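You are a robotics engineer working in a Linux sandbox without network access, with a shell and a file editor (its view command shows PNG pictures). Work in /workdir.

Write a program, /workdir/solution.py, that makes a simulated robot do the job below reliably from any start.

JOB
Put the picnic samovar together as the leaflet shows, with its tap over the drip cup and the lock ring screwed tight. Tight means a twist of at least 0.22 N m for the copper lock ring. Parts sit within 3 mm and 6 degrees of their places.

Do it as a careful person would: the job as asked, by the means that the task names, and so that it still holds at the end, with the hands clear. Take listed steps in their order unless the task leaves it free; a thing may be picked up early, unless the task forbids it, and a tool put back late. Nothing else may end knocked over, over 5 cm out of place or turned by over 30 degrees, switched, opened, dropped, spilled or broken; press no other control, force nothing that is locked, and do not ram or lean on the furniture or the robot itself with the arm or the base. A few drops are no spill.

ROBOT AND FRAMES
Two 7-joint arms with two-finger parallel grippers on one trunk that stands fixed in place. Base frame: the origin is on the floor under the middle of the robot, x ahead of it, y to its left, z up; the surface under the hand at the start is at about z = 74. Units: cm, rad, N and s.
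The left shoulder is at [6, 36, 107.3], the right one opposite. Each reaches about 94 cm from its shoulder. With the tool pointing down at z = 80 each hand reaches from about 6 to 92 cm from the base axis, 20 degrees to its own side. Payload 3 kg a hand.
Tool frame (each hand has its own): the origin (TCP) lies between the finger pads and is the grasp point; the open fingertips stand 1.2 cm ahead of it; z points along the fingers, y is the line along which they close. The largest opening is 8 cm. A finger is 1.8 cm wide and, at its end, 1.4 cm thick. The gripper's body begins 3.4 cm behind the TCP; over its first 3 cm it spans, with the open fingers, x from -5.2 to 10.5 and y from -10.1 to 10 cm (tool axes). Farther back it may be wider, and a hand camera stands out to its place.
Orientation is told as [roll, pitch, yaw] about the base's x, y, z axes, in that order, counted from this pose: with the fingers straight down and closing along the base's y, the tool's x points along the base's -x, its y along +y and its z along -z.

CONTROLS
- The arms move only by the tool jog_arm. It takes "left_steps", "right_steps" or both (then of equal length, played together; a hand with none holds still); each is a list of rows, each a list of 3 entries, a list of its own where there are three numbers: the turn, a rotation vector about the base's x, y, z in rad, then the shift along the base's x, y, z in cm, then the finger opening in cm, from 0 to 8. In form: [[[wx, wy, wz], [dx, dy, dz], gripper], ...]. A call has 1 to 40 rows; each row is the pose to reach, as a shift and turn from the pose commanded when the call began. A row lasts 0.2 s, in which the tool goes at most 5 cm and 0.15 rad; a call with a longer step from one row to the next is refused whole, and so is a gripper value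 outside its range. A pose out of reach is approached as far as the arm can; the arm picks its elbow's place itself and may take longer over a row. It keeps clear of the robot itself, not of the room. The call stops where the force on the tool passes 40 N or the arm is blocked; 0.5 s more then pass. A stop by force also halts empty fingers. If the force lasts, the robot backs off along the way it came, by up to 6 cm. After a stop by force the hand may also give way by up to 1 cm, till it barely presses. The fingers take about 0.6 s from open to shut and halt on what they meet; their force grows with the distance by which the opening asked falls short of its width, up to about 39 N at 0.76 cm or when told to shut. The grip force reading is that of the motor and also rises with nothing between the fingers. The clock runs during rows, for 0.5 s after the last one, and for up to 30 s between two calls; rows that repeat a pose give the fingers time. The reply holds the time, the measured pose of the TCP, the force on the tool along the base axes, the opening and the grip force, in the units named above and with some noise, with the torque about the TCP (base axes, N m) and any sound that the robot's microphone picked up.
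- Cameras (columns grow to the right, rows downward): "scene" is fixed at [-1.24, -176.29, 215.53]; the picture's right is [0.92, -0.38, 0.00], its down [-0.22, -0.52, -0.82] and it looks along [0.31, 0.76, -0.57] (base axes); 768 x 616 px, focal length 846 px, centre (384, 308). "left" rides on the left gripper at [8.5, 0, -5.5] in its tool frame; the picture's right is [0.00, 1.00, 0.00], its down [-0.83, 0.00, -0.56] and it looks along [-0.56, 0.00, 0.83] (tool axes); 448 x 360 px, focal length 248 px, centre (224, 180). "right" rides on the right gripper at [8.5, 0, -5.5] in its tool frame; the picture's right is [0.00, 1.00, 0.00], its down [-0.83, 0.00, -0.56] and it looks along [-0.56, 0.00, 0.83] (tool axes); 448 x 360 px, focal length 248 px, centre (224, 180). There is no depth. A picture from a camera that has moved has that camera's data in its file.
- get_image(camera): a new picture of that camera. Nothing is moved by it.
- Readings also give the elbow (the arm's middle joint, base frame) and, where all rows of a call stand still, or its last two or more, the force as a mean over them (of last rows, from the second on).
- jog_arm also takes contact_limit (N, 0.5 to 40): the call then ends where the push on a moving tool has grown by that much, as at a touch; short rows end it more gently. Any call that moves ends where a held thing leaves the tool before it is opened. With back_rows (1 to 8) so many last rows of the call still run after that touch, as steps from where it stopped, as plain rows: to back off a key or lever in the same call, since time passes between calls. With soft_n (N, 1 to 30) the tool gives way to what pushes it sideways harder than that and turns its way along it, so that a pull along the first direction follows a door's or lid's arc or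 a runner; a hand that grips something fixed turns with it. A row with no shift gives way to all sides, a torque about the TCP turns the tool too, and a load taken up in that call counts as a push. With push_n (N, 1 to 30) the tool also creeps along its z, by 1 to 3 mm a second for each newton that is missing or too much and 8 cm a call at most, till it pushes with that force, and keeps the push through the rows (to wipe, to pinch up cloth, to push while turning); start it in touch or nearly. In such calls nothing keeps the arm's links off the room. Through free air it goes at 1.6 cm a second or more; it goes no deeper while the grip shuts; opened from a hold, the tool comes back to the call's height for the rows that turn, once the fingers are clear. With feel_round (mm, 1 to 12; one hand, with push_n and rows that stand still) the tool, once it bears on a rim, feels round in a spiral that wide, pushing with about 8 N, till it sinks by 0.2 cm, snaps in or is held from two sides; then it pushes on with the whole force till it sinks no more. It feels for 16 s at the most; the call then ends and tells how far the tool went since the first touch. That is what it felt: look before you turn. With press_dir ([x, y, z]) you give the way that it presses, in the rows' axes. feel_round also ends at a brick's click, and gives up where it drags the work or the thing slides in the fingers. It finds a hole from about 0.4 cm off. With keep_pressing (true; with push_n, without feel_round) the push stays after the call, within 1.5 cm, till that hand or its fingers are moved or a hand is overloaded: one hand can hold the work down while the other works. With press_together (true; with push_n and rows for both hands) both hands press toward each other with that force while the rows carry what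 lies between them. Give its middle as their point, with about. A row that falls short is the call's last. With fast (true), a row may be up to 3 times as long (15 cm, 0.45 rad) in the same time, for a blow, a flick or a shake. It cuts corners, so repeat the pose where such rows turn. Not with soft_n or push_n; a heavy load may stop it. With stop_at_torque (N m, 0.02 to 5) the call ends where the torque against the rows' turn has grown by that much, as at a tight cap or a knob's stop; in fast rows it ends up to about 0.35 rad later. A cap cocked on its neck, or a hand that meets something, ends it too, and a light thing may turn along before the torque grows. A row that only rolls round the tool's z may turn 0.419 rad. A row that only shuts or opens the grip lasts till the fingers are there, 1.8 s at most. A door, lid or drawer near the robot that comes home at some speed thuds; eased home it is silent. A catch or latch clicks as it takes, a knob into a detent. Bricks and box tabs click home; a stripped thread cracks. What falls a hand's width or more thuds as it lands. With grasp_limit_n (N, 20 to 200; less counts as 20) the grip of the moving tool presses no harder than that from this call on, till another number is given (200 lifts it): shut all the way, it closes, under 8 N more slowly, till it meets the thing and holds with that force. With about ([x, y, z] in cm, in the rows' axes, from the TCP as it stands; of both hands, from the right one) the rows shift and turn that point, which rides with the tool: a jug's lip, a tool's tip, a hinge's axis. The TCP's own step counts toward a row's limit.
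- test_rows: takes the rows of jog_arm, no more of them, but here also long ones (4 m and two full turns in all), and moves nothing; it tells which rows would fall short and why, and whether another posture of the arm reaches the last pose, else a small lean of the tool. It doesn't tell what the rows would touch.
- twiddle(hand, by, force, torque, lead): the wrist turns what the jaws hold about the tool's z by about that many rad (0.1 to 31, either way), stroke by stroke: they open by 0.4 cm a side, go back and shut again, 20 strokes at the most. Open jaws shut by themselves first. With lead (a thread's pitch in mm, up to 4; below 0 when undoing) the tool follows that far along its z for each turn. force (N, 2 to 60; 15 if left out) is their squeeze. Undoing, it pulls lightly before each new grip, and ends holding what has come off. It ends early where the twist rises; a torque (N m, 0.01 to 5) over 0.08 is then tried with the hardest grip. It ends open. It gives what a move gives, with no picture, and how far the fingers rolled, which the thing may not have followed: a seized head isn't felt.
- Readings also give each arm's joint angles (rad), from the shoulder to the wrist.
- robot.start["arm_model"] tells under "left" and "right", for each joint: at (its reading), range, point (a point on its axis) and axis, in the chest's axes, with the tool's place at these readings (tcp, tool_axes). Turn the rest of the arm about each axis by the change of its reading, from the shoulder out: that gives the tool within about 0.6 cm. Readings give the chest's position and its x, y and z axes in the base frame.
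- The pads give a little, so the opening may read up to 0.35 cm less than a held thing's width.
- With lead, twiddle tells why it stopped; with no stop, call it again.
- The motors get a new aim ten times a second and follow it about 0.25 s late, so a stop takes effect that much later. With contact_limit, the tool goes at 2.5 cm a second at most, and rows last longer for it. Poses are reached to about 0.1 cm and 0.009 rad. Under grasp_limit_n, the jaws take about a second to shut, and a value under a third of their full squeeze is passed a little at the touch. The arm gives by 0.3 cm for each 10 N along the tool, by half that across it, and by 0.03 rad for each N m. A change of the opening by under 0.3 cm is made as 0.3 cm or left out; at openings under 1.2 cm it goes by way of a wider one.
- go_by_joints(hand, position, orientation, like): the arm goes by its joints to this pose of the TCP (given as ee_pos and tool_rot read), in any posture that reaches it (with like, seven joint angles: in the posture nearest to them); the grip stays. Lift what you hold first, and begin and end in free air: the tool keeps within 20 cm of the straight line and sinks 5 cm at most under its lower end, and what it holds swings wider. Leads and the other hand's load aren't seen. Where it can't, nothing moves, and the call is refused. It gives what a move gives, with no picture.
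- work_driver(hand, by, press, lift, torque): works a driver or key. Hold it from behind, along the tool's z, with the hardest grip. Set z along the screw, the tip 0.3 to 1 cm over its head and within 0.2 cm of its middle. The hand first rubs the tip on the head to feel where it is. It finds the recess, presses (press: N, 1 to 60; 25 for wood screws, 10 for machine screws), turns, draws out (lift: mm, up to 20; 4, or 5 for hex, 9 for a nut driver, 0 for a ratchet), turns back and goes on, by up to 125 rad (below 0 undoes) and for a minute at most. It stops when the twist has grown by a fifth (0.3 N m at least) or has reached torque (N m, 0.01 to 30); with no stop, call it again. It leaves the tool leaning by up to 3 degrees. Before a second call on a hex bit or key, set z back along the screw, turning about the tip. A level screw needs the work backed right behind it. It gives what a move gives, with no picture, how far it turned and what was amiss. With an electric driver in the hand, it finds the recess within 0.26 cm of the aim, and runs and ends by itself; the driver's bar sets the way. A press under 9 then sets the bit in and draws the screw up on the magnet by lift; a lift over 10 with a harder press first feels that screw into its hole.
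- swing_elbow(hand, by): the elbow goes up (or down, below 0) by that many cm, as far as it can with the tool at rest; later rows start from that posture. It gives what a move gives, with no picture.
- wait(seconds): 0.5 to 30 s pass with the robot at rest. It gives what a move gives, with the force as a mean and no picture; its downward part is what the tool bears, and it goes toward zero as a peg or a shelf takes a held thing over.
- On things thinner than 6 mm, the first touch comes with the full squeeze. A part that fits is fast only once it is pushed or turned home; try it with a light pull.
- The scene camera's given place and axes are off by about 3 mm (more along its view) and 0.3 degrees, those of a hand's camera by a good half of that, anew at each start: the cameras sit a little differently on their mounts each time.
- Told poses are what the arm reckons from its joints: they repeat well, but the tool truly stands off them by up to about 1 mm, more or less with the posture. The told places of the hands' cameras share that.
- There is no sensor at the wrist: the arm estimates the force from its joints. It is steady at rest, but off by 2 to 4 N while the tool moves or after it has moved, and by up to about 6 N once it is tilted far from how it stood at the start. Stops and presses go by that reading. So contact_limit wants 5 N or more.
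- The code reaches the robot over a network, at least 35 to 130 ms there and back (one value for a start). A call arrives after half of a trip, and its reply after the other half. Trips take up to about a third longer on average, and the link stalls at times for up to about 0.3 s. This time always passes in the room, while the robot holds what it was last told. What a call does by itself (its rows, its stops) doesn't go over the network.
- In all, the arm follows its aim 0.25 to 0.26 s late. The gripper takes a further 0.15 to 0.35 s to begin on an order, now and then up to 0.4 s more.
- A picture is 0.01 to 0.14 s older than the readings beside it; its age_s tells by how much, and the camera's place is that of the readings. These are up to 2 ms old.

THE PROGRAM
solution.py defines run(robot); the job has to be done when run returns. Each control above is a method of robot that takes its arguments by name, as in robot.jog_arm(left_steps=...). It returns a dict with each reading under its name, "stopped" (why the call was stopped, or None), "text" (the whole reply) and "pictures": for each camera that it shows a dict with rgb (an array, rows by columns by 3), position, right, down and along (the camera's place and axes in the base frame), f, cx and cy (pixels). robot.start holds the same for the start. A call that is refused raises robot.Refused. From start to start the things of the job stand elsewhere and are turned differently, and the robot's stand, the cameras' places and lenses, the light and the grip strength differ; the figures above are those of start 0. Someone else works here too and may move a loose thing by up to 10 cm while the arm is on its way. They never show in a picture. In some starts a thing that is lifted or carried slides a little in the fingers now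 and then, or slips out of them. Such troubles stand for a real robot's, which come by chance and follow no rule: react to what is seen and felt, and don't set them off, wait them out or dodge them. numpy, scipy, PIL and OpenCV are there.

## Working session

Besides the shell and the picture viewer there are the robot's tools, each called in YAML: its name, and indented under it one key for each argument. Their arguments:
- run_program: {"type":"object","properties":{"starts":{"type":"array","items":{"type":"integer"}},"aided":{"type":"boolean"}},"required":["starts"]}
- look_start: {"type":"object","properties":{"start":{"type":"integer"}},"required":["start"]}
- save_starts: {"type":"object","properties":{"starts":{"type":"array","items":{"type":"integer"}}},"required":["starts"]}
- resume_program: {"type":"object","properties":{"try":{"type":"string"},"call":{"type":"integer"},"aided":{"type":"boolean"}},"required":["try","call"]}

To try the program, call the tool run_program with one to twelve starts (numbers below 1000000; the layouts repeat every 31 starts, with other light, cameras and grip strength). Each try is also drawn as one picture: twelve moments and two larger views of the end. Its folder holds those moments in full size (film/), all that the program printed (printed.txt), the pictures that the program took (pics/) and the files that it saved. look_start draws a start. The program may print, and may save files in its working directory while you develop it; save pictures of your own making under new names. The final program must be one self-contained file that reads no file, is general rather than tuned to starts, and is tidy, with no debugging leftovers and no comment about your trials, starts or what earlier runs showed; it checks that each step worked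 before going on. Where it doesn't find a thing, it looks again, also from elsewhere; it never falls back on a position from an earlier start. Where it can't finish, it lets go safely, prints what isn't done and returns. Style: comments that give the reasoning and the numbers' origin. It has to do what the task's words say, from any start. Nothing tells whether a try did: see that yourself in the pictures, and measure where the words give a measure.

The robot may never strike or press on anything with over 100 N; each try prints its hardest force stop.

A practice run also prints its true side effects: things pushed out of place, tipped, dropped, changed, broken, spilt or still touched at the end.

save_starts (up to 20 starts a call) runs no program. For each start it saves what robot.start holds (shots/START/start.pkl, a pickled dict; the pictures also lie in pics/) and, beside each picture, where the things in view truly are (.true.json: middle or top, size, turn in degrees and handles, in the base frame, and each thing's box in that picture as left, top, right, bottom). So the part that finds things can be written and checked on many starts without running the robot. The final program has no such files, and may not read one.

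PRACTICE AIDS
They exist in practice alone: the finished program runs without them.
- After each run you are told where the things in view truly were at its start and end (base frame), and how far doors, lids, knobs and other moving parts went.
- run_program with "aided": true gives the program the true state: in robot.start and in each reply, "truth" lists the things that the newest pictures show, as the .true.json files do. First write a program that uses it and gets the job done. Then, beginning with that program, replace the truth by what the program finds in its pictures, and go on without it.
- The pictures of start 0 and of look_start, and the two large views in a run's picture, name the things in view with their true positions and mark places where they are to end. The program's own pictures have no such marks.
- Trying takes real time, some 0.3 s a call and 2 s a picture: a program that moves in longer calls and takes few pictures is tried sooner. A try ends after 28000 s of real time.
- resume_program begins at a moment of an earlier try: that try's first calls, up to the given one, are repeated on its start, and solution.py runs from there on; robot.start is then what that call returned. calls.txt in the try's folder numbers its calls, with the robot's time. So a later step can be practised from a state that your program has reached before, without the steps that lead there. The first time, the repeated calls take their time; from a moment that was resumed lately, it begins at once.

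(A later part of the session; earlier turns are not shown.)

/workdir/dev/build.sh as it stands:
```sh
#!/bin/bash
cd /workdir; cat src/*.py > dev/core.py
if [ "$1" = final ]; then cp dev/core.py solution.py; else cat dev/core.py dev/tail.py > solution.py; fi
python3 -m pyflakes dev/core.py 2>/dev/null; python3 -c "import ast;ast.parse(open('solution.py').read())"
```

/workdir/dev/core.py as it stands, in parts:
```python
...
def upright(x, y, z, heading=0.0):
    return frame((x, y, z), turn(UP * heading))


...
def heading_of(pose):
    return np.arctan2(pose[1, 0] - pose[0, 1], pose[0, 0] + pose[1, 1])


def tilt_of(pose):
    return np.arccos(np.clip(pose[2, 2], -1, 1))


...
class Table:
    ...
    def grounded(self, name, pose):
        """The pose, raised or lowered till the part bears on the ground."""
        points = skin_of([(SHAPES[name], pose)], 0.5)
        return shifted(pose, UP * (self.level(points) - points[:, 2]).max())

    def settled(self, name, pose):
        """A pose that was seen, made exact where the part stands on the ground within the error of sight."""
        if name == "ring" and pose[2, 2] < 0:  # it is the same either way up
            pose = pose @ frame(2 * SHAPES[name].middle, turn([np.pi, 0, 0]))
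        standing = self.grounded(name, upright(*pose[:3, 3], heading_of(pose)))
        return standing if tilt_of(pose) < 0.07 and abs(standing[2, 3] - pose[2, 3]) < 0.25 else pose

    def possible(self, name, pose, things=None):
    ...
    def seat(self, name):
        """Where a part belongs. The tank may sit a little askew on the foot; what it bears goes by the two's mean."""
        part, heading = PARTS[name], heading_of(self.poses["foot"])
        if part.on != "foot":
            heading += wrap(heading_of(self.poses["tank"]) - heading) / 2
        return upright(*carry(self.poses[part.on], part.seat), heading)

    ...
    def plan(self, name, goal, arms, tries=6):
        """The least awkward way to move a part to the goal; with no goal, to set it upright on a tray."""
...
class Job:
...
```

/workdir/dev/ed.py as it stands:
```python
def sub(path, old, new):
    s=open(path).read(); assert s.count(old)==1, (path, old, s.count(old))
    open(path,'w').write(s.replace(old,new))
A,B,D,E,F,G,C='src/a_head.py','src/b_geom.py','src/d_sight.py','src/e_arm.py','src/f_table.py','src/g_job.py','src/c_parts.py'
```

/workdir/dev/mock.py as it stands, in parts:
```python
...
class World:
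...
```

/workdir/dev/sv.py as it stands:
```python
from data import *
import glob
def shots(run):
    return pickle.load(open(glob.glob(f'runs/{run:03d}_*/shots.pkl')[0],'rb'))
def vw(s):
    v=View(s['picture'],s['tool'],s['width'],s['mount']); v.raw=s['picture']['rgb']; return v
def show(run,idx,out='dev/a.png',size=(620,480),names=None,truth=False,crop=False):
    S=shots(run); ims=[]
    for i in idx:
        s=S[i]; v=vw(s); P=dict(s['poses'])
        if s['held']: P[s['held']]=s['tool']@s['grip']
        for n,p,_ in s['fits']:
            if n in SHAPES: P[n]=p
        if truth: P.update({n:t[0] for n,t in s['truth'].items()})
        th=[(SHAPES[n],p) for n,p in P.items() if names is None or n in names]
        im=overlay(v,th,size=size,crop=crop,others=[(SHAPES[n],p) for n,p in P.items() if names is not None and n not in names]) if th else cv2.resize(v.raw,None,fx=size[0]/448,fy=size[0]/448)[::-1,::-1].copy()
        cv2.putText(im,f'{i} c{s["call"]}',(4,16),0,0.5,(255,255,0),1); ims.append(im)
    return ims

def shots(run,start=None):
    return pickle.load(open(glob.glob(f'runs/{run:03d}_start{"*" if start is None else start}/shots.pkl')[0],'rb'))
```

```bash
cd /workdir && grep -n "FORCED\|MISHAP in [pa]\|STUDIED\|ASIDE\|PLAN tank" runs/051_start40/log.txt | cut -c1-200 | head -14; for k in 33 39; do echo == $k;  grep -n "FORCED\|MISHAP in [pag]\|STUDIED\|ASIDE\|PLAN key\|PLAN pot\|PLAN crown" runs/051_start$k/log.txt | cut -c1-170; done
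```

```text
239:[106   193] PLAN tank cost 0.8 left grasp [-0.16  0.   -0.  ] w3.8 put [-0.54  0.    0.  ] goal [75.59  0.63 79.2 ] h-15.8 t0.0
257:[116   210] FORCED DROP tank 21 z 76.9
258:[116   210] MISHAP in put the tank slipped out of the fingers
382:[185   362] STUDIED tank [84.27 10.64 79.13] h-37.3 t87.4 99s TRUE (array([88.82,  0.97, 70.8 ]), 87, 185)
392:[188   382] PLAN tank none
395:[190   382] PLAN tank none
398:[192   382] PLAN tank none
401:[194   382] PLAN tank none
404:[196   382] PLAN tank none
407:[198   382] PLAN tank none
410:[200   382] PLAN tank none
413:[202   382] PLAN tank none
416:[204   382] PLAN tank none
417:[204   382] PLAN tank none
== 33
126:[ 43    95] MISHAP in put the cup slipped out of the fingers
190:[ 66   133] STUDIED cup [64.96 24.39 74.6 ] h-151.8 t0.0 31s TRUE (array([65.1, 24.5, 74.6]), 0, 66)
213:[ 77   154] FORCED DROP cup 12 z 81.0
214:[ 77   154] MISHAP in put the cup slipped out of the fingers
303:[124   225] STUDIED cup [65.8  16.82 76.21] h-132.2 t57.1 28s TRUE (array([65. , 16.4, 72.9]), 57, 124)
331:[133   245] STUDIED key [66.47 17.72 74.66] h-170.1 t11.2 43s TRUE (array([67. , 17.8, 74.5]), 13, 133)
453:[229   323] STUDIED cup [70.11 23.79 74.6 ] h175.6 t0.0 17s TRUE (array([70.2, 23.9, 74.6]), 0, 229)
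613:[302   442] STUDIED grate [82.74 20.71 74.6 ] h-0.1 t0.0 18s TRUE (array([82.8, 20.8, 74.6]), 0, 302)
739:[379   511] PLAN key cost 2.9 left grasp [ 0.33 -0.07 -0.13] w2.46 put [ 0.02 -0.26 -0.19] goal [66.31  1.25 81.8 ] h171.8 t0.0
796:[405   552] PLAN key cost 4.7 left grasp [-0.   -0.44 -0.2 ] w2.46 put [-0.   -0.44 -0.2 ] goal [66.49  1.28 81.8 ] h-5.2 t0.0
835:[423   581] PLAN key cost 4.7 left grasp [-0.01 -0.44 -0.2 ] w2.46 put [-0.01 -0.44 -0.2 ] goal [66.49  1.37 81.8 ] h-5.3 t0.0
1058:[547   829] PLAN key cost 5.4 right grasp [ 0.08 -0.44 -0.2 ] w2.46 put [ 0.08 -0.44 -0.2 ] goal [66.26  0.83 81.8 ] h-0.4 t0.0
1101:[569   867] PLAN crown cost 0.9 right grasp [-1.05  0.   -0.  ] w5.74 put [0.4 0.  0. ] goal [74.71 -0.07 93.7 ] h82.9 t0.0
1123:[583   889] FORCED DROP crown 8 z 77.3
1124:[583   889] MISHAP in put the crown slipped out of the fingers
1174:[608   928] STUDIED crown [ 71.43 -37.82  74.6 ] h134.7 t0.0 22s TRUE (array([ 71.4, -37.9,  74.6]), 0, 608)
1212:[621   951] PLAN crown cost 0.5 right grasp [-0.  0.  0.] w5.74 put [0.4 0.  0. ] goal [74.68 -0.06 93.7 ] h157.8 t0.0
1256:[645   990] PLAN pot cost 0.9 right grasp [ 0.59 -0.1  -0.  ] w4.45 put [ 0.4 -0.1 -0. ] goal [74.72  0.09 95.9 ] h-7.1 t0.0
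1274:[655  1006] MISHAP in put the pot slipped out of the fingers
1337:[682  1052] STUDIED pot [ 63.7  -15.06  74.  ] h-13.3 t0.0 37s TRUE (array([ 63.76, -15.09,  74.  ]), 0, 682)
1383:[699  1098] PLAN pot cost 0.8 right grasp [ 0.29 -0.1  -0.  ] w4.45 put [ 0.4 -0.1  0. ] goal [74.77  0.08 95.9 ] h-7.1 t0.0
== 39
271:[124   227] PLAN key cost 4.7 left grasp [-0.17 -0.44  0.2 ] w2.46 put [-0.11 -0.44  0.2 ] goal [64.29  4.99 81.8 ] h178.7 t0.0
290:[135   244] FORCED DROP key 10 z 76.2
291:[135   244] MISHAP in put the key slipped out of the fingers
374:[182   317] STUDIED key [64.56 24.18 75.04] h-84.3 t100.3 55s TRUE (array([65. , 21.7, 73.4]), 99, 182)
375:[182   317] PLAN key none
390:[196   317] PLAN key cost 3.8 left grasp [-1.22  0.05  0.03] w2.46 put [-1.22  0.05  0.03] goal [69.63 31.97 75.76] h-84.3 t100.3
391:[196   317] ASIDE key[69.63 31.97 75.76] h-84.3 t100.3
405:[208   317] PLAN key cost 3.8 left grasp [-1.22  0.05  0.03] w2.46 put [-1.22  0.05  0.03] goal [69.63 31.97 75.76] h-84.3 t100.3
461:[236   370] STUDIED key [69.62 32.1  75.58] h94.5 t99.1 34s TRUE (array([70. , 29.6, 74. ]), 99, 236)
462:[236   370] PLAN key none
477:[250   370] PLAN key cost 6.1 left grasp [-1.24  0.03  0.03] w2.46 put [-1.24  0.03  0.03] goal [69.93 34.98 75.66] h94.5 t99.1
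478:[250   370] ASIDE key[69.93 34.98 75.66] h94.5 t99.1
492:[262   370] PLAN key cost 6.1 left grasp [-1.24  0.03  0.03] w2.46 put [-1.24  0.03  0.03] goal [69.93 34.98 75.66] h94.5 t99.1
548:[290   422] STUDIED key [69.92 35.07 75.6 ] h-87.1 t99.1 26s TRUE (array([70.3, 32.5, 74. ]), 99, 290)
549:[290   422] PLAN key none
564:[304   422] PLAN key cost 6.3 left grasp [-1.26  0.03  0.03] w2.46 put [-1.26  0.03  0.03] goal [70.23 37.97 75.66] h-87.1 t99.1
565:[304   422] ASIDE key[70.23 37.97 75.66] h-87.1 t99.1
579:[316   422] PLAN key cost 6.3 left grasp [-1.26  0.03  0.03] w2.46 put [-1.26  0.03  0.03] goal [70.23 37.97 75.66] h-87.1 t99.1
634:[343   472] STUDIED key [70.23 38.06 75.6 ] h-85.5 t98.9 20s TRUE (array([70.5, 35.5, 74. ]), 99, 343)
635:[343   472] PLAN key none
650:[357   472] PLAN key cost 6.4 left grasp [-1.27  0.02  0.03] w2.46 put [-1.27  0.02  0.03] goal [70.51 40.97 75.65] h-85.5 t98.9
651:[357   472] ASIDE key[70.51 40.97 75.65] h-85.5 t98.9
665:[369   472] PLAN key cost 6.4 left grasp [-1.27  0.02  0.03] w2.46 put [-1.27  0.02  0.03] goal [70.51 40.97 75.65] h-85.5 t98.9
720:[396   522] STUDIED key [70.53 41.03 75.62] h92.9 t99.5 21s TRUE (array([70.8, 38.5, 74. ]), 99, 396)
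721:[396   522] PLAN key none
736:[410   522] PLAN key cost 6.5 left grasp [-1.29  0.03  0.03] w2.46 put [-1.29  0.03  0.03] goal [70.8  43.96 75.69] h92.9 t99.5
737:[410   522] ASIDE key[70.8  43.96 75.69] h92.9 t99.5
751:[422   522] PLAN key cost 6.5 left grasp [-1.29  0.03  0.03] w2.46 put [-1.29  0.03  0.03] goal [70.8  43.96 75.69] h92.9 t99.5
806:[449   571] STUDIED key [70.85 44.1  75.59] h-88.7 t99.0 22s TRUE (array([71.1, 41.5, 74. ]), 99, 449)
866:[472   618] STUDIED key [70.87 44.07 75.54] h-87.1 t98.5 28s TRUE (array([71.1, 41.5, 74. ]), 99, 472)
867:[472   618] PLAN key none
882:[486   618] PLAN key cost 6.5 left grasp [-1.3   0.01  0.03] w2.46 put [-1.3   0.01  0.03] goal [71.09 46.95 75.64] h-87.1 t98.5
883:[486   618] ASIDE key[71.09 46.95 75.64] h-87.1 t98.5
897:[498   618] PLAN key cost 6.5 left grasp [-1.3   0.01  0.03] w2.46 put [-1.3   0.01  0.03] goal [71.09 46.95 75.64] h-87.1 t98.5
952:[525   670] STUDIED key [71.21 47.04 75.6 ] h-89.3 t98.6 25s TRUE (array([71.4, 44.5, 74. ]), 99, 525)
961:[533   670] PLAN key cost 11.1 left grasp [-1.31  0.54  0.03] w2.46 put [ 0.44 -1.14 -0.44] goal [64.23  5.   81.8 ] h-1.2 t0.0
1202:[665   955] PLAN key cost 10.3 left grasp [-0.69 -0.44  0.2 ] w2.46 put [-0.69 -0.44  0.2 ] goal [64.5   5.01 81.8 ] h145.6 t0.0
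1241:[683   990] PLAN crown cost 0.8 right grasp [ 0.79 -0.1  -0.  ] w5.74 put [ 0.54 -0.1   0.  ] goal [73.02  5.12 93.7 ] h-14.3 t0.0
1262:[696  1014] FORCED DROP crown 39 z 87.5
1263:[696  1014] MISHAP in put the crown slipped out of the fingers
1317:[723  1060] STUDIED crown [65.52 -7.31 74.  ] h102.9 t0.0 24s TRUE (array([65.5, -7.3, 74. ]), 0, 723)
1354:[735  1084] PLAN crown cost 0.6 right grasp [ 0.75 -0.1   0.  ] w5.74 put [ 0.54 -0.1  -0.  ] goal [73.01  5.12 93.7 ] h91.0 t0.0
1397:[758  1121] PLAN pot cost 1.3 right grasp [ 0.46 -0.1  -0.  ] w4.45 put [ 0.54 -0.1   0.  ] goal [72.94  5.18 95.9 ] h1.2 t0.0
```

View /workdir/runs/051_start40/film.png

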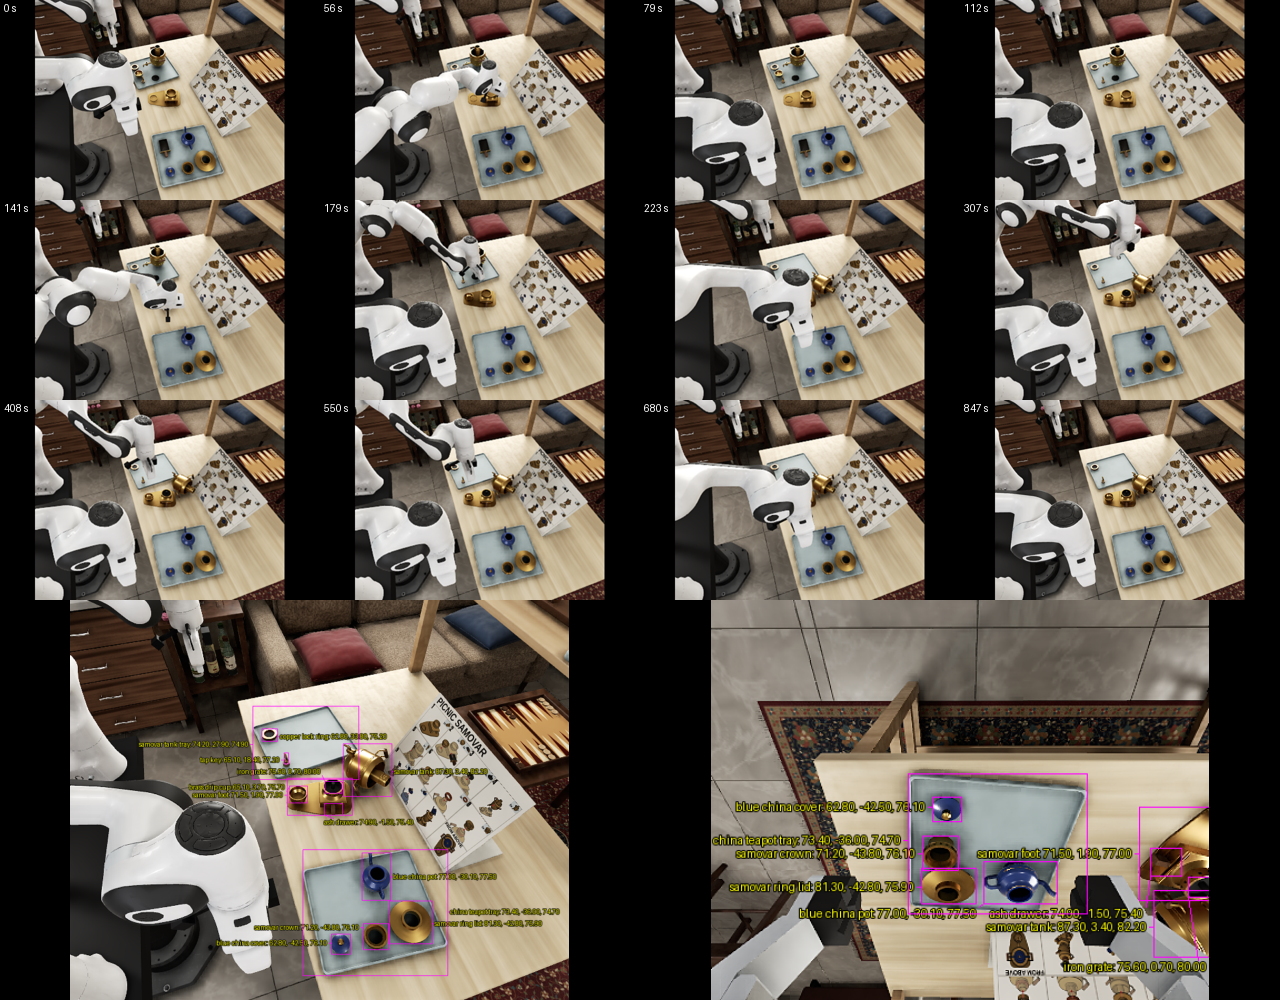

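```bash
cd /workdir && python - <<'E'
import sys; sys.path.append('/workdir/dev')
from ed import *
sub(F,'''        """A pose that was seen, made exact where the part stands on the ground within the error of sight."""''','''        """A pose that was seen, made exact where the part stands or lies on the ground within the error of sight."""''')
sub(F,'''        standing = self.grounded(name, upright(*pose[:3, 3], heading_of(pose)))
        return standing if tilt_of(pose) < 0.07 and abs(standing[2, 3] - pose[2, 3]) < 0.25 else pose
''','''        exact = self.grounded(name, upright(*pose[:3, 3], heading_of(pose)) if tilt_of(pose) < 0.07 else pose)
        return exact if abs(exact[2, 3] - pose[2, 3]) < 0.25 else pose
''')
E
sh dev/build.sh; cat > dev/t5.py <<'E'
import sys; sys.path.insert(0,'dev')
from sv import *; from mock import World
S=shots(51,39); job=Job(World(39%31,{})); T=job.table; last=None
for i,s in enumerate(S):
    p=s['poses'].get('key')
    if p is None or tilt_of(p)<1: last=None; continue
    if last is not None: continue
    last=p
    T.poses=dict(s['poses']); T.trays=s['trays']; T.stands=s['stands']; T.seated=s['seated']
    a=T.plan('key',T.seat('key'),job.arms).cost
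    T.poses['key']=T.settled('key',p); b=T.plan('key',T.seat('key'),job.arms).cost
    print(i,p[:3,3],T.poses['key'][2,3].round(2),a,b)
E
python dev/t5.py
```

```text
48 [64.56 24.18 75.04] 75.16 inf inf
55 [69.62 32.1  75.58] 75.66 inf 12.691763207072965
62 [69.92 35.07 75.6 ] 75.66 inf 10.89451757458424
69 [70.23 38.06 75.6 ] 75.65 inf 10.797704423464891
76 [70.53 41.03 75.62] 75.69 inf 11.115414634466546
83 [70.85 44.1  75.59] 75.65 inf 10.442072079228703
89 [70.87 44.07 75.54] 75.64 inf 10.393098119126414
96 [71.21 47.04 75.6 ] 75.64 11.076699965383469 10.494972911755113
```

run_program:
  starts: [97,98,99,100,101,102,103,104,105,106,107,108]
  aided: true

```text
start 97: the program ran to its end; ended at 594 s after 340 calls; force stops 0; side effects: none; picture: runs/052_start97/film.png
truly, at the start (base frame, cm): samovar foot middle [69.7, -4.3, 77.0], turned -91.0 degrees; ash drawer middle [64.5, -28.5, 75.6], turned -92.0 degrees; samovar tank middle [76.7, 32.5, 82.5], turned -92.0 degrees; iron grate middle [72.1, 20.2, 76.0], turned -92.0 degrees; samovar ring lid middle [82.7, -39.6, 75.9], turned -92.0 degrees; tap key middle [63.1, 20.5, 77.2], turned -92.0 degrees; brass drip cup middle [62.9, 27.5, 75.9], turned -92.0 degrees; samovar crown middle [72.6, -41.3, 76.1], turned -92.0 degrees; blue china cover middle [64.1, -40.6, 76.1], turned -92.0 degrees; blue china pot middle [77.5, -27.2, 77.5], turned -92.0 degrees; copper lock ring middle [63.0, 36.0, 75.2], turned -92.0 degrees; samovar tank tray middle [73.5, 28.6, 74.9], turned -92.0 degrees; china teapot tray middle [74.3, -33.4, 74.7], turned -92.0 degrees
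truly, at the end (base frame, cm): samovar foot middle [69.7, -2.5, 77.0], turned -96.0 degrees; ash drawer middle [73.6, -5.1, 75.4], turned -96.0 degrees; samovar tank middle [71.2, -2.7, 87.1], turned -96.0 degrees; samovar ring lid middle [74.1, -3.1, 91.2], turned -59.0 degrees; tap key middle [65.6, -2.2, 84.4], turned -97.0 degrees; brass drip cup middle [63.1, -1.8, 75.7], turned -172.0 degrees; samovar crown middle [74.1, -3.0, 95.2], turned -8.0 degrees; blue china cover middle [74.0, -3.0, 102.6], turned -68.0 degrees; blue china pot middle [74.1, -2.8, 98.8], turned -95.0 degrees; copper lock ring middle [74.1, -3.0, 93.1], turned -136.0 degrees; samovar tank tray middle [73.5, 28.6, 74.9], turned -92.0 degrees
calls 340 time 593.5 pictures 80

start 98: the program ran to its end; ended at 604 s after 344 calls; force stops 0; side effects: none; picture: runs/052_start98/film.png
truly, at the start (base frame, cm): samovar foot middle [71.1, -1.8, 77.0], turned -97.0 degrees; ash drawer middle [64.2, -28.2, 75.6], turned -96.0 degrees; samovar tank middle [77.4, 31.0, 82.5], turned -93.0 degrees; iron grate middle [72.6, 18.8, 76.0], turned -93.0 degrees; samovar ring lid middle [81.5, -40.7, 75.9], turned -96.0 degrees; tap key middle [63.6, 19.3, 77.2], turned -93.0 degrees; brass drip cup middle [63.5, 26.3, 75.9], turned -93.0 degrees; samovar crown middle [71.3, -41.6, 76.1], turned -96.0 degrees; blue china cover middle [62.9, -40.2, 76.1], turned -96.0 degrees; blue china pot middle [77.3, -27.9, 77.5], turned -96.0 degrees; copper lock ring middle [63.7, 34.8, 75.2], turned -93.0 degrees; china teapot tray middle [73.7, -33.8, 74.7], turned -96.0 degrees; samovar tank tray middle [74.1, 27.2, 74.9], turned -93.0 degrees
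truly, at the end (base frame, cm): samovar foot middle [71.1, -1.7, 77.0], turned -97.0 degrees; ash drawer middle [74.9, -4.4, 75.4], turned -97.0 degrees; samovar tank middle [72.3, -1.8, 87.1], turned -97.0 degrees; samovar ring lid middle [75.2, -2.1, 91.2], turned -58.0 degrees; tap key middle [66.7, -1.1, 84.4], turned -97.0 degrees; brass drip cup middle [64.5, -1.0, 75.7], turned -172.0 degrees; samovar crown middle [75.3, -2.1, 95.2], turned -13.0 degrees; blue china cover middle [75.3, -2.1, 102.6], turned -77.0 degrees; blue china pot middle [75.3, -1.8, 98.8], turned -97.0 degrees; copper lock ring middle [75.2, -2.1, 93.1], turned -121.0 degrees; china teapot tray middle [73.7, -33.8, 74.7], turned -96.0 degrees; samovar tank tray middle [74.1, 27.2, 74.9], turned -93.0 degrees
the cover slipped out of the fingers; trying again
calls 344 time 603.6 pictures 85

start 99: the program ran to its end; ended at 553 s after 314 calls; force stops 0; side effects: none; picture: runs/052_start99/film.png
truly, at the start (base frame, cm): samovar foot middle [77.4, -12.2, 77.0], turned -74.0 degrees; ash drawer middle [69.5, -34.6, 75.6], turned -95.0 degrees; samovar tank middle [81.5, 28.2, 82.5], turned -88.0 degrees; iron grate middle [77.9, 15.5, 76.0], turned -88.0 degrees; samovar ring lid middle [87.1, -46.5, 75.9], turned -95.0 degrees; tap key middle [68.9, 15.2, 77.2], turned -88.0 degrees; brass drip cup middle [68.1, 22.1, 75.9], turned -88.0 degrees; samovar crown middle [77.0, -47.7, 76.1], turned -95.0 degrees; blue china cover middle [68.5, -46.6, 76.1], turned -95.0 degrees; blue china pot middle [82.6, -33.9, 77.5], turned -95.0 degrees; copper lock ring middle [67.5, 30.6, 75.2], turned -88.0 degrees; china teapot tray middle [79.1, -39.9,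 74.7], turned -95.0 degrees; samovar tank tray middle [78.6, 24.1, 74.9], turned -88.0 degrees
truly, at the end (base frame, cm): samovar foot middle [71.6, -2.8, 77.0], turned -78.0 degrees; ash drawer middle [76.2, -4.1, 75.4], turned -78.0 degrees; samovar tank middle [72.8, -2.4, 87.1], turned -79.0 degrees; samovar ring lid middle [75.7, -1.9, 91.2], turned -53.0 degrees; tap key middle [67.3, -3.5, 84.4], turned -79.0 degrees; brass drip cup middle [65.1, -4.3, 75.7], turned -90.0 degrees; samovar crown middle [75.7, -1.8, 95.2], turned -8.0 degrees; blue china cover middle [75.6, -1.7, 102.6], turned -53.0 degrees; blue china pot middle [75.6, -1.6, 98.8], turned -78.0 degrees; copper lock ring middle [75.6, -1.8, 93.1], turned -127.0 degrees
calls 314 time 553.4 pictures 76

start 100: the program ran to its end; ended at 636 s after 350 calls; force stops 0; side effects: none; picture: runs/052_start100/film.png
truly, at the start (base frame, cm): samovar foot middle [80.9, 8.4, 77.0], turned -86.0 degrees; ash drawer middle [67.5, -26.4, 75.6], turned -89.0 degrees; samovar tank middle [81.7, 36.0, 82.5], turned -95.0 degrees; iron grate middle [76.5, 24.0, 76.0], turned -95.0 degrees; samovar ring lid middle [86.1, -36.7, 75.9], turned -89.0 degrees; tap key middle [67.6, 24.8, 77.2], turned -95.0 degrees; brass drip cup middle [67.7, 31.8, 75.9], turned -95.0 degrees; samovar crown middle [76.1, -38.8, 76.1], turned -89.0 degrees; blue china cover middle [67.6, -38.4, 76.1], turned -89.0 degrees; blue china pot middle [80.4, -24.5, 77.5], turned -89.0 degrees; copper lock ring middle [68.2, 40.3, 75.2], turned -95.0 degrees; samovar tank tray middle [78.3, 32.3, 74.9], turned -95.0 degrees
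truly, at the end (base frame, cm): samovar foot middle [70.7, 4.1, 77.0], turned -95.0 degrees; ash drawer middle [74.6, 1.6, 75.4], turned -95.0 degrees; samovar tank middle [72.2, 4.0, 87.1], turned -95.0 degrees; samovar ring lid middle [75.0, 3.7, 91.2], turned -50.0 degrees; tap key middle [66.6, 4.5, 84.4], turned -97.0 degrees; brass drip cup middle [64.0, 4.6, 75.7], turned 157.0 degrees; samovar crown middle [75.1, 3.7, 95.2], turned -4.0 degrees; blue china cover middle [75.0, 3.6, 102.6], turned -64.0 degrees; blue china pot middle [75.0, 3.9, 98.8], turned -95.0 degrees; copper lock ring middle [75.1, 3.7, 93.1], turned -125.0 degrees; china teapot tray middle [77.5, -30.8, 74.7], turned -89.0 degrees
the cup is not where it was; trying again
calls 350 time 636.3 pictures 83

start 101: the program ran to its end; ended at 778 s after 443 calls; force stops 0; side effects: none; picture: runs/052_start101/film.png
truly, at the start (base frame, cm): samovar foot middle [68.7, 3.7, 77.0], turned -77.0 degrees; ash drawer middle [66.7, -22.4, 75.6], turned -93.0 degrees; samovar tank middle [77.5, 42.3, 82.5], turned -95.0 degrees; iron grate middle [72.4, 30.2, 76.0], turned -95.0 degrees; samovar ring lid middle [84.6, -34.0, 75.9], turned -93.0 degrees; tap key middle [63.4, 30.9, 77.2], turned -95.0 degrees; brass drip cup middle [63.5, 37.9, 75.9], turned -95.0 degrees; samovar crown middle [74.5, -35.4, 76.1], turned -93.0 degrees; blue china cover middle [66.0, -34.4, 76.1], turned -93.0 degrees; blue china pot middle [79.8, -21.5, 77.5], turned -93.0 degrees; copper lock ring middle [63.9, 46.4, 75.2], turned -95.0 degrees; samovar tank tray middle [74.1, 38.5, 74.9], turned -95.0 degrees; china teapot tray middle [76.4, -27.5, 74.7], turned -93.0 degrees
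truly, at the end (base frame, cm): samovar foot middle [68.9, 5.2, 77.0], turned -90.0 degrees; ash drawer middle [73.2, 3.0, 75.4], turned -90.0 degrees; samovar tank middle [70.3, 5.2, 87.1], turned -91.0 degrees; samovar ring lid middle [73.3, 5.1, 91.2], turned -49.0 degrees; tap key middle [64.7, 5.3, 84.4], turned -90.0 degrees; brass drip cup middle [62.1, 5.2, 75.7], turned -152.0 degrees; samovar crown middle [73.2, 5.2, 95.2], turned -109.0 degrees; blue china cover middle [73.0, 5.2, 102.6], turned -64.0 degrees; blue china pot middle [73.1, 5.4, 98.8], turned -90.0 degrees; copper lock ring middle [73.2, 5.1, 93.1], turned -148.0 degrees
the key is not to be seen in its seat; trying again
calls 443 time 777.6 pictures 102

start 102: the program ran to its end; ended at 697 s after 370 calls; force stops 0; side effects: none; picture: runs/052_start102/film.png
truly, at the start (base frame, cm): samovar foot middle [74.4, 1.4, 77.0], turned -106.0 degrees; ash drawer middle [63.9, -30.5, 75.6], turned -95.0 degrees; samovar tank middle [76.9, 32.2, 82.5], turned -84.0 degrees; iron grate middle [74.1, 19.3, 76.0], turned -84.0 degrees; samovar ring lid middle [81.3, -42.7, 75.9], turned -95.0 degrees; tap key middle [65.1, 18.4, 77.2], turned -84.0 degrees; brass drip cup middle [63.9, 25.4, 75.9], turned -84.0 degrees; samovar crown middle [71.2, -43.8, 76.1], turned -95.0 degrees; blue china cover middle [62.8, -42.5, 76.1], turned -95.0 degrees; blue china pot middle [77.0, -30.1, 77.5], turned -95.0 degrees; copper lock ring middle [62.8, 33.8, 75.2], turned -84.0 degrees; china teapot tray middle [73.4, -36.0, 74.7], turned -95.0 degrees; samovar tank tray middle [74.2, 27.9, 74.9], turned -84.0 degrees
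truly, at the end (base frame, cm): samovar foot middle [71.9, 1.6, 77.0], turned -108.0 degrees; ash drawer middle [75.3, -1.8, 75.4], turned -109.0 degrees; samovar tank middle [73.3, 1.1, 87.1], turned -107.0 degrees; samovar ring lid middle [76.2, 0.3, 91.2], turned -52.0 degrees; tap key middle [68.0, 2.8, 84.4], turned -107.0 degrees; brass drip cup middle [65.6, 3.6, 75.7], turned -87.0 degrees; samovar crown middle [76.1, 0.3, 95.2], turned -68.0 degrees; blue china cover middle [76.0, 0.4, 102.6], turned -68.0 degrees; blue china pot middle [76.2, 0.6, 98.8], turned -107.0 degrees; copper lock ring middle [76.1, 0.3, 93.1], turned -123.0 degrees; samovar tank tray middle [74.2, 27.9, 74.9], turned -84.0 degrees; china teapot tray middle [73.4, -36.0, 74.7], turned -95.0 degrees
the foot slipped out of the fingers; trying again
the drawer slipped out of the fingers; trying again
calls 370 time 696.5 pictures 88

start 103: the program ran to its end; ended at 733 s after 377 calls; force stops 0; side effects: none; picture: runs/052_start103/film.png
truly, at the start (base frame, cm): samovar foot middle [76.3, 1.7, 77.0], turned -60.0 degrees; ash drawer middle [69.1, -24.3, 75.6], turned -83.0 degrees; samovar tank middle [83.0, 36.0, 82.5], turned -97.0 degrees; iron grate middle [77.3, 24.1, 76.0], turned -97.0 degrees; samovar ring lid middle [88.7, -32.6, 75.9], turned -83.0 degrees; tap key middle [68.4, 25.3, 77.2], turned -97.0 degrees; brass drip cup middle [68.8, 32.3, 75.9], turned -97.0 degrees; samovar crown middle [79.0, -35.8, 76.1], turned -83.0 degrees; blue china cover middle [70.5, -36.3, 76.1], turned -83.0 degrees; blue china pot middle [81.8, -21.1, 77.5], turned -83.0 degrees; copper lock ring middle [69.6, 40.8, 75.2], turned -97.0 degrees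; samovar tank tray middle [79.4, 32.4, 74.9], turned -97.0 degrees; china teapot tray middle [79.6, -27.7, 74.7], turned -83.0 degrees
truly, at the end (base frame, cm): samovar foot middle [71.5, 3.3, 77.0], turned -90.0 degrees; ash drawer middle [75.7, 1.2, 75.4], turned -90.0 degrees; samovar tank middle [73.0, 3.4, 87.1], turned -90.0 degrees; samovar ring lid middle [76.0, 3.4, 91.2], turned -58.0 degrees; tap key middle [67.4, 3.5, 84.4], turned -92.0 degrees; brass drip cup middle [64.9, 3.2, 75.7], turned -171.0 degrees; samovar crown middle [75.9, 3.4, 95.2], turned -113.0 degrees; blue china cover middle [75.9, 3.4, 102.6], turned -53.0 degrees; blue china pot middle [75.9, 3.6, 98.8], turned -90.0 degrees; copper lock ring middle [75.9, 3.4, 93.1], turned -138.0 degrees
the foot slipped out of the fingers; trying again
the foot slipped out of the fingers; trying again
calls 377 time 733.0 pictures 88

start 104: the program ran to its end; ended at 596 s after 324 calls; force stops 0; side effects: none; picture: runs/052_start104/film.png
truly, at the start (base frame, cm): samovar foot middle [69.6, -5.1, 77.0], turned -115.0 degrees; ash drawer middle [63.1, -27.9, 75.6], turned -86.0 degrees; samovar tank middle [77.7, 29.1, 82.5], turned -91.0 degrees; iron grate middle [73.3, 16.7, 76.0], turned -91.0 degrees; samovar ring lid middle [82.2, -37.2, 75.9], turned -86.0 degrees; tap key middle [64.3, 16.9, 77.2], turned -91.0 degrees; brass drip cup middle [64.0, 24.0, 75.9], turned -91.0 degrees; samovar crown middle [72.4, -39.9, 76.1], turned -86.0 degrees; blue china cover middle [63.9, -39.9, 76.1], turned -86.0 degrees; blue china pot middle [76.0, -25.4, 77.5], turned -86.0 degrees; copper lock ring middle [63.9, 32.5, 75.2], turned -91.0 degrees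; samovar tank tray middle [74.5, 25.2, 74.9], turned -91.0 degrees; china teapot tray middle [73.4, -31.8, 74.7], turned -86.0 degrees
truly, at the end (base frame, cm): samovar foot middle [69.4, 1.9, 77.0], turned -102.0 degrees; ash drawer middle [73.0, -1.1, 75.4], turned -102.0 degrees; samovar tank middle [70.8, 1.6, 87.1], turned -101.0 degrees; samovar ring lid middle [73.7, 1.1, 91.2], turned -53.0 degrees; tap key middle [65.3, 2.7, 84.4], turned -102.0 degrees; brass drip cup middle [62.8, 3.2, 75.7], turned -88.0 degrees; samovar crown middle [73.7, 1.1, 95.2], turned 7.0 degrees; blue china cover middle [73.7, 1.1, 102.6], turned -53.0 degrees; blue china pot middle [73.7, 1.3, 98.8], turned -101.0 degrees; copper lock ring middle [73.7, 1.0, 93.1], turned -126.0 degrees; samovar tank tray middle [74.5, 25.2, 74.9], turned -91.0 degrees; china teapot tray middle [73.4, -31.8, 74.7], turned -86.0 degrees
calls 324 time 595.4 pictures 76

start 105: the program ran to its end; ended at 585 s after 327 calls; force stops 0; side effects: none; picture: runs/052_start105/film.png
truly, at the start (base frame, cm): samovar foot middle [79.5, -6.9, 77.0], turned -103.0 degrees; ash drawer middle [65.8, -29.4, 75.6], turned -86.0 degrees; samovar tank middle [76.9, 27.4, 82.5], turned -94.0 degrees; iron grate middle [72.0, 15.2, 76.0], turned -94.0 degrees; samovar ring lid middle [85.1, -38.5, 75.9], turned -86.0 degrees; tap key middle [63.0, 15.7, 77.2], turned -94.0 degrees; brass drip cup middle [63.0, 22.7, 75.9], turned -94.0 degrees; samovar crown middle [75.2, -41.3, 76.1], turned -86.0 degrees; blue china cover middle [66.7, -41.4, 76.1], turned -86.0 degrees; blue china pot middle [78.7, -26.8, 77.5], turned -86.0 degrees; copper lock ring middle [63.2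, 31.2, 75.2], turned -94.0 degrees; samovar tank tray middle [73.6, 23.6, 74.9], turned -94.0 degrees; china teapot tray middle [76.1, -33.2, 74.7], turned -86.0 degrees
truly, at the end (base frame, cm): samovar foot middle [70.4, 0.7, 77.0], turned -103.0 degrees; ash drawer middle [74.0, -2.4, 75.4], turned -104.0 degrees; samovar tank middle [71.9, 0.3, 87.1], turned -102.0 degrees; samovar ring lid middle [74.8, -0.2, 91.2], turned -52.0 degrees; tap key middle [66.4, 1.5, 84.4], turned -103.0 degrees; brass drip cup middle [63.9, 2.1, 75.7], turned -165.0 degrees; samovar crown middle [74.8, -0.2, 95.2], turned 7.0 degrees; blue china cover middle [74.9, -0.1, 102.6], turned -48.0 degrees; blue china pot middle [74.8, 0.0, 98.8], turned -102.0 degrees; copper lock ring middle [74.7, -0.3, 93.1], turned -128.0 degrees; samovar tank tray middle [73.6, 23.6, 74.9], turned -94.0 degrees; china teapot tray middle [76.1, -33.2, 74.7], turned -86.0 degrees
calls 327 time 585.0 pictures 76

start 106: the program ran to its end; ended at 571 s after 320 calls; force stops 0; side effects: none; picture: runs/052_start106/film.png
truly, at the start (base frame, cm): samovar foot middle [74.7, -11.7, 77.0], turned -104.0 degrees; ash drawer middle [65.1, -37.2, 75.6], turned -90.0 degrees; samovar tank middle [77.1, 24.9, 82.5], turned -79.0 degrees; iron grate middle [75.6, 11.9, 76.0], turned -79.0 degrees; samovar ring lid middle [83.5, -47.8, 75.9], turned -90.0 degrees; tap key middle [66.8, 10.1, 77.2], turned -79.0 degrees; brass drip cup middle [64.9, 16.8, 75.9], turned -79.0 degrees; samovar crown middle [73.5, -49.8, 76.1], turned -90.0 degrees; blue china cover middle [65.0, -49.2, 76.1], turned -90.0 degrees; blue china pot middle [78.1, -35.6, 77.5], turned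 -90.0 degrees; copper lock ring middle [62.9, 25.1, 75.2], turned -79.0 degrees; samovar tank tray middle [74.9, 20.4, 74.9], turned -79.0 degrees; china teapot tray middle [75.0, -41.8, 74.7], turned -90.0 degrees
truly, at the end (base frame, cm): samovar foot middle [67.2, -5.8, 77.0], turned -104.0 degrees; ash drawer middle [70.7, -8.9, 75.4], turned -104.0 degrees; samovar tank middle [68.6, -6.2, 87.1], turned -103.0 degrees; samovar ring lid middle [71.5, -6.8, 91.2], turned -42.0 degrees; tap key middle [63.1, -4.9, 84.4], turned -102.0 degrees; brass drip cup middle [60.7, -4.2, 75.7], turned -92.0 degrees; samovar crown middle [71.4, -6.9, 95.2], turned -14.0 degrees; blue china cover middle [71.4, -6.8, 102.6], turned -59.0 degrees; blue china pot middle [71.4, -6.6, 98.8], turned -103.0 degrees; copper lock ring middle [71.4, -6.9, 93.1], turned -99.0 degrees; samovar tank tray middle [74.9, 20.4, 74.9], turned -79.0 degrees
calls 320 time 571.2 pictures 76

start 107: the program ran to its end; ended at 621 s after 345 calls; force stops 0; side effects: none; picture: runs/052_start107/film.png
truly, at the start (base frame, cm): samovar foot middle [75.1, -9.5, 77.0], turned -102.0 degrees; ash drawer middle [65.1, -40.5, 75.6], turned -97.0 degrees; samovar tank middle [77.6, 22.8, 82.5], turned -90.0 degrees; iron grate middle [73.4, 10.3, 76.0], turned -90.0 degrees; samovar ring lid middle [82.2, -53.2, 75.9], turned -97.0 degrees; tap key middle [64.4, 10.4, 77.2], turned -90.0 degrees; brass drip cup middle [64.0, 17.4, 75.9], turned -90.0 degrees; samovar crown middle [72.0, -54.0, 76.1], turned -97.0 degrees; blue china cover middle [63.6, -52.5, 76.1], turned -97.0 degrees; blue china pot middle [78.2, -40.4, 77.5], turned -97.0 degrees; copper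 lock ring middle [63.7, 25.9, 75.2], turned -90.0 degrees; samovar tank tray middle [74.5, 18.8, 74.9], turned -90.0 degrees
truly, at the end (base frame, cm): samovar foot middle [67.7, -5.0, 77.0], turned -101.0 degrees; ash drawer middle [71.3, -8.0, 75.4], turned -101.0 degrees; samovar tank middle [69.1, -5.3, 87.1], turned -100.0 degrees; samovar ring lid middle [71.9, -5.9, 91.2], turned -62.0 degrees; tap key middle [63.6, -4.3, 84.4], turned -103.0 degrees; brass drip cup middle [61.2, -3.8, 75.7], turned -101.0 degrees; samovar crown middle [72.1, -5.8, 95.2], turned -2.0 degrees; blue china cover middle [72.1, -5.8, 102.6], turned -63.0 degrees; blue china pot middle [72.0, -5.6, 98.8], turned -100.0 degrees; copper lock ring middle [72.0, -5.9, 93.1], turned -107.0 degrees; samovar tank tray middle [74.5, 18.8, 74.9], turned -90.0 degrees
the ring is not where it was; trying again
calls 345 time 621.0 pictures 83

start 108: the program ran to its end; ended at 638 s after 362 calls; force stops 0; side effects: none; picture: runs/052_start108/film.png
truly, at the start (base frame, cm): samovar foot middle [78.7, -10.9, 77.0], turned -75.0 degrees; ash drawer middle [68.8, -33.3, 75.6], turned -92.0 degrees; samovar tank middle [82.2, 25.1, 82.5], turned -87.0 degrees; iron grate middle [78.9, 12.4, 76.0], turned -87.0 degrees; samovar ring lid middle [86.8, -44.6, 75.9], turned -92.0 degrees; tap key middle [69.9, 11.8, 77.2], turned -87.0 degrees; brass drip cup middle [69.0, 18.8, 75.9], turned -87.0 degrees; samovar crown middle [76.7, -46.2, 76.1], turned -92.0 degrees; blue china cover middle [68.3, -45.3, 76.1], turned -92.0 degrees; blue china pot middle [81.8, -32.2, 77.5], turned -92.0 degrees; copper lock ring middle [68.2, 27.3, 75.2], turned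 -87.0 degrees; samovar tank tray middle [79.4, 20.9, 74.9], turned -87.0 degrees; china teapot tray middle [78.6, -38.2, 74.7], turned -92.0 degrees
truly, at the end (base frame, cm): samovar foot middle [71.4, -4.1, 77.0], turned -89.0 degrees; ash drawer middle [75.7, -6.2, 75.4], turned -90.0 degrees; samovar tank middle [72.6, -4.1, 87.1], turned -89.0 degrees; samovar ring lid middle [75.6, -4.0, 91.2], turned -46.0 degrees; tap key middle [66.9, -4.1, 84.4], turned -89.0 degrees; brass drip cup middle [64.7, -4.2, 75.7], turned -85.0 degrees; samovar crown middle [75.6, -4.1, 95.2], turned -2.0 degrees; blue china cover middle [75.7, -4.1, 102.6], turned -51.0 degrees; blue china pot middle [75.6, -3.8, 98.8], turned -89.0 degrees; copper lock ring middle [75.5, -4.1, 93.1], turned -111.0 degrees
the cover is not where it was; trying again
calls 362 time 637.5 pictures 87
```

```bash
cd /workdir && wc -l src/*.py && cat src/a_head.py && grep -n "MISHAP\|PLAN\|CHECK_SEAT\|TWIST\|TURN_BACK\|heard" runs/052_start101/log.txt | cut -c1-200 | head -50
```

```text
    12 src/a_head.py
   306 src/b_geom.py
   122 src/c_parts.py
   382 src/d_sight.py
   131 src/e_arm.py
   486 src/f_table.py
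   690 src/g_job.py
  2129 total
"""Assembles the picnic samovar (draft header)."""
import collections
import contextlib
import copy
import functools
import itertools

import cv2
import numpy as np
from scipy.ndimage import gaussian_filter
from scipy.spatial.transform import Rotation

76:[ 17    51] PLAN foot cost 0.3 left grasp [-0.83 -0.    0.  ] w6.36 put [-1.07  0.    0.  ] goal [72.95  4.56 74.  ] h-1.2 t0.0
106:[ 37    99] PLAN cup cost 1.6 left grasp [ 0.52  0.15 -0.  ] w5.6 put [-0.55  0.15  0.  ] goal [62.13  4.74 74.4 ] h-61.5 t0.0
146:[ 57   127] CHECK_SEAT cup off [0.   0.01 0.  ] askew -0.0
148:[ 57   127] PLAN drawer cost 9.7 right grasp [ 1.51 -0.2  -0.  ] w1.2 put [ 1.55 -0.2   0.  ] goal [72.95  0.42 74.4 ] h-1.0 t0.0
200:[ 88   180] CHECK_SEAT drawer off [0.08 0.18 0.  ] askew 0.6
202:[ 88   180] PLAN grate cost 3.4 left grasp [ 0.52 -0.1  -0.  ] w1.12 put [-0.55 -0.1   0.  ] goal [72.9   4.88 78.6 ] h-61.6 t0.0
243:[111   215] CHECK_SEAT grate off [-0.1   0.09  0.  ] askew -0.0
245:[111   215] PLAN tank cost 0.5 left grasp [-0.09  0.    0.  ] w3.8 put [-0.01  0.    0.  ] goal [72.94  5.12 79.2 ] h-0.9 t0.0
288:[132   245] CHECK_SEAT tank off [-0.03 -0.03  0.  ] askew 0.1
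289:[132   245] PLAN key cost 4.7 left grasp [-0.16 -0.44  0.2 ] w2.46 put [-0.11 -0.44  0.2 ] goal [64.48  5.22 81.8 ] h-1.1 t0.0
345:[159   286] CHECK_SEAT key off [ 0.01 -0.07  0.  ] askew -2.5
347:[159   286] PLAN lid cost 4.0 right grasp [-0.26 -0.1  -0.  ] w4.93 put [ 0.51 -0.1   0.  ] goal [72.98  5.14 89.9 ] h44.3 t0.0
388:[182   327] CHECK_SEAT lid off [0.01 0.05 0.  ] askew -0.0
390:[182   327] PLAN ring cost 2.2 left grasp [ 0.26 -0.   -0.  ] w5.57 put [-0.53  0.    0.  ] goal [72.97  5.2  93.1 ] h-45.6 t0.0
431:[204   362] CHECK_SEAT ring off [0.02 0.   0.  ] askew 0.0
442:[207   365] CHECK_SEAT tank off [-0.03 -0.03  0.  ] askew 1.0
483:[244   477] TWIST 0.52
503:[254   494] CHECK_SEAT tank off [-0.03 -0.03  0.  ] askew -1.8
524:[260   503] MISHAP in check_seat the key is not to be seen in its seat
525:[260   503] MISHAP in inspect the key is not to be seen in its seat
634:[325   612] CHECK_SEAT tank off [-0.03 -0.03 -0.  ] askew -1.7
652:[342   612] PLAN key cost 5.0 left grasp [-0.09 -0.37 -0.31] w2.46 put [-0.1  -0.64  0.23] goal [64.69  5.31 81.8 ] h-1.1 t0.0
710:[371   659] CHECK_SEAT key off [-0.01  0.03  0.  ] askew 2.0
712:[371   659] PLAN crown cost 0.9 right grasp [ 0.79 -0.1   0.  ] w5.74 put [ 0.51 -0.1   0.  ] goal [73.17  5.08 93.7 ] h-15.9 t0.0
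752:[393   695] CHECK_SEAT crown off [0.01 0.01 0.  ] askew -0.0
754:[393   695] PLAN pot cost 1.4 right grasp [ 0.47 -0.1   0.  ] w4.45 put [ 0.51 -0.1   0.  ] goal [73.09  5.18 95.9 ] h-0.9 t0.0
796:[417   735] CHECK_SEAT pot off [ 0.04 -0.01  0.  ] askew 1.2
798:[417   735] PLAN cover cost 1.7 right grasp [-0.  -0.2  0. ] w1.29 put [ 0.51 -0.2   0.  ] goal [ 73.12   5.17 101.1 ] h29.1 t0.0
837:[438   768] CHECK_SEAT cover off [0.01 0.06 0.  ] askew 0.0
```

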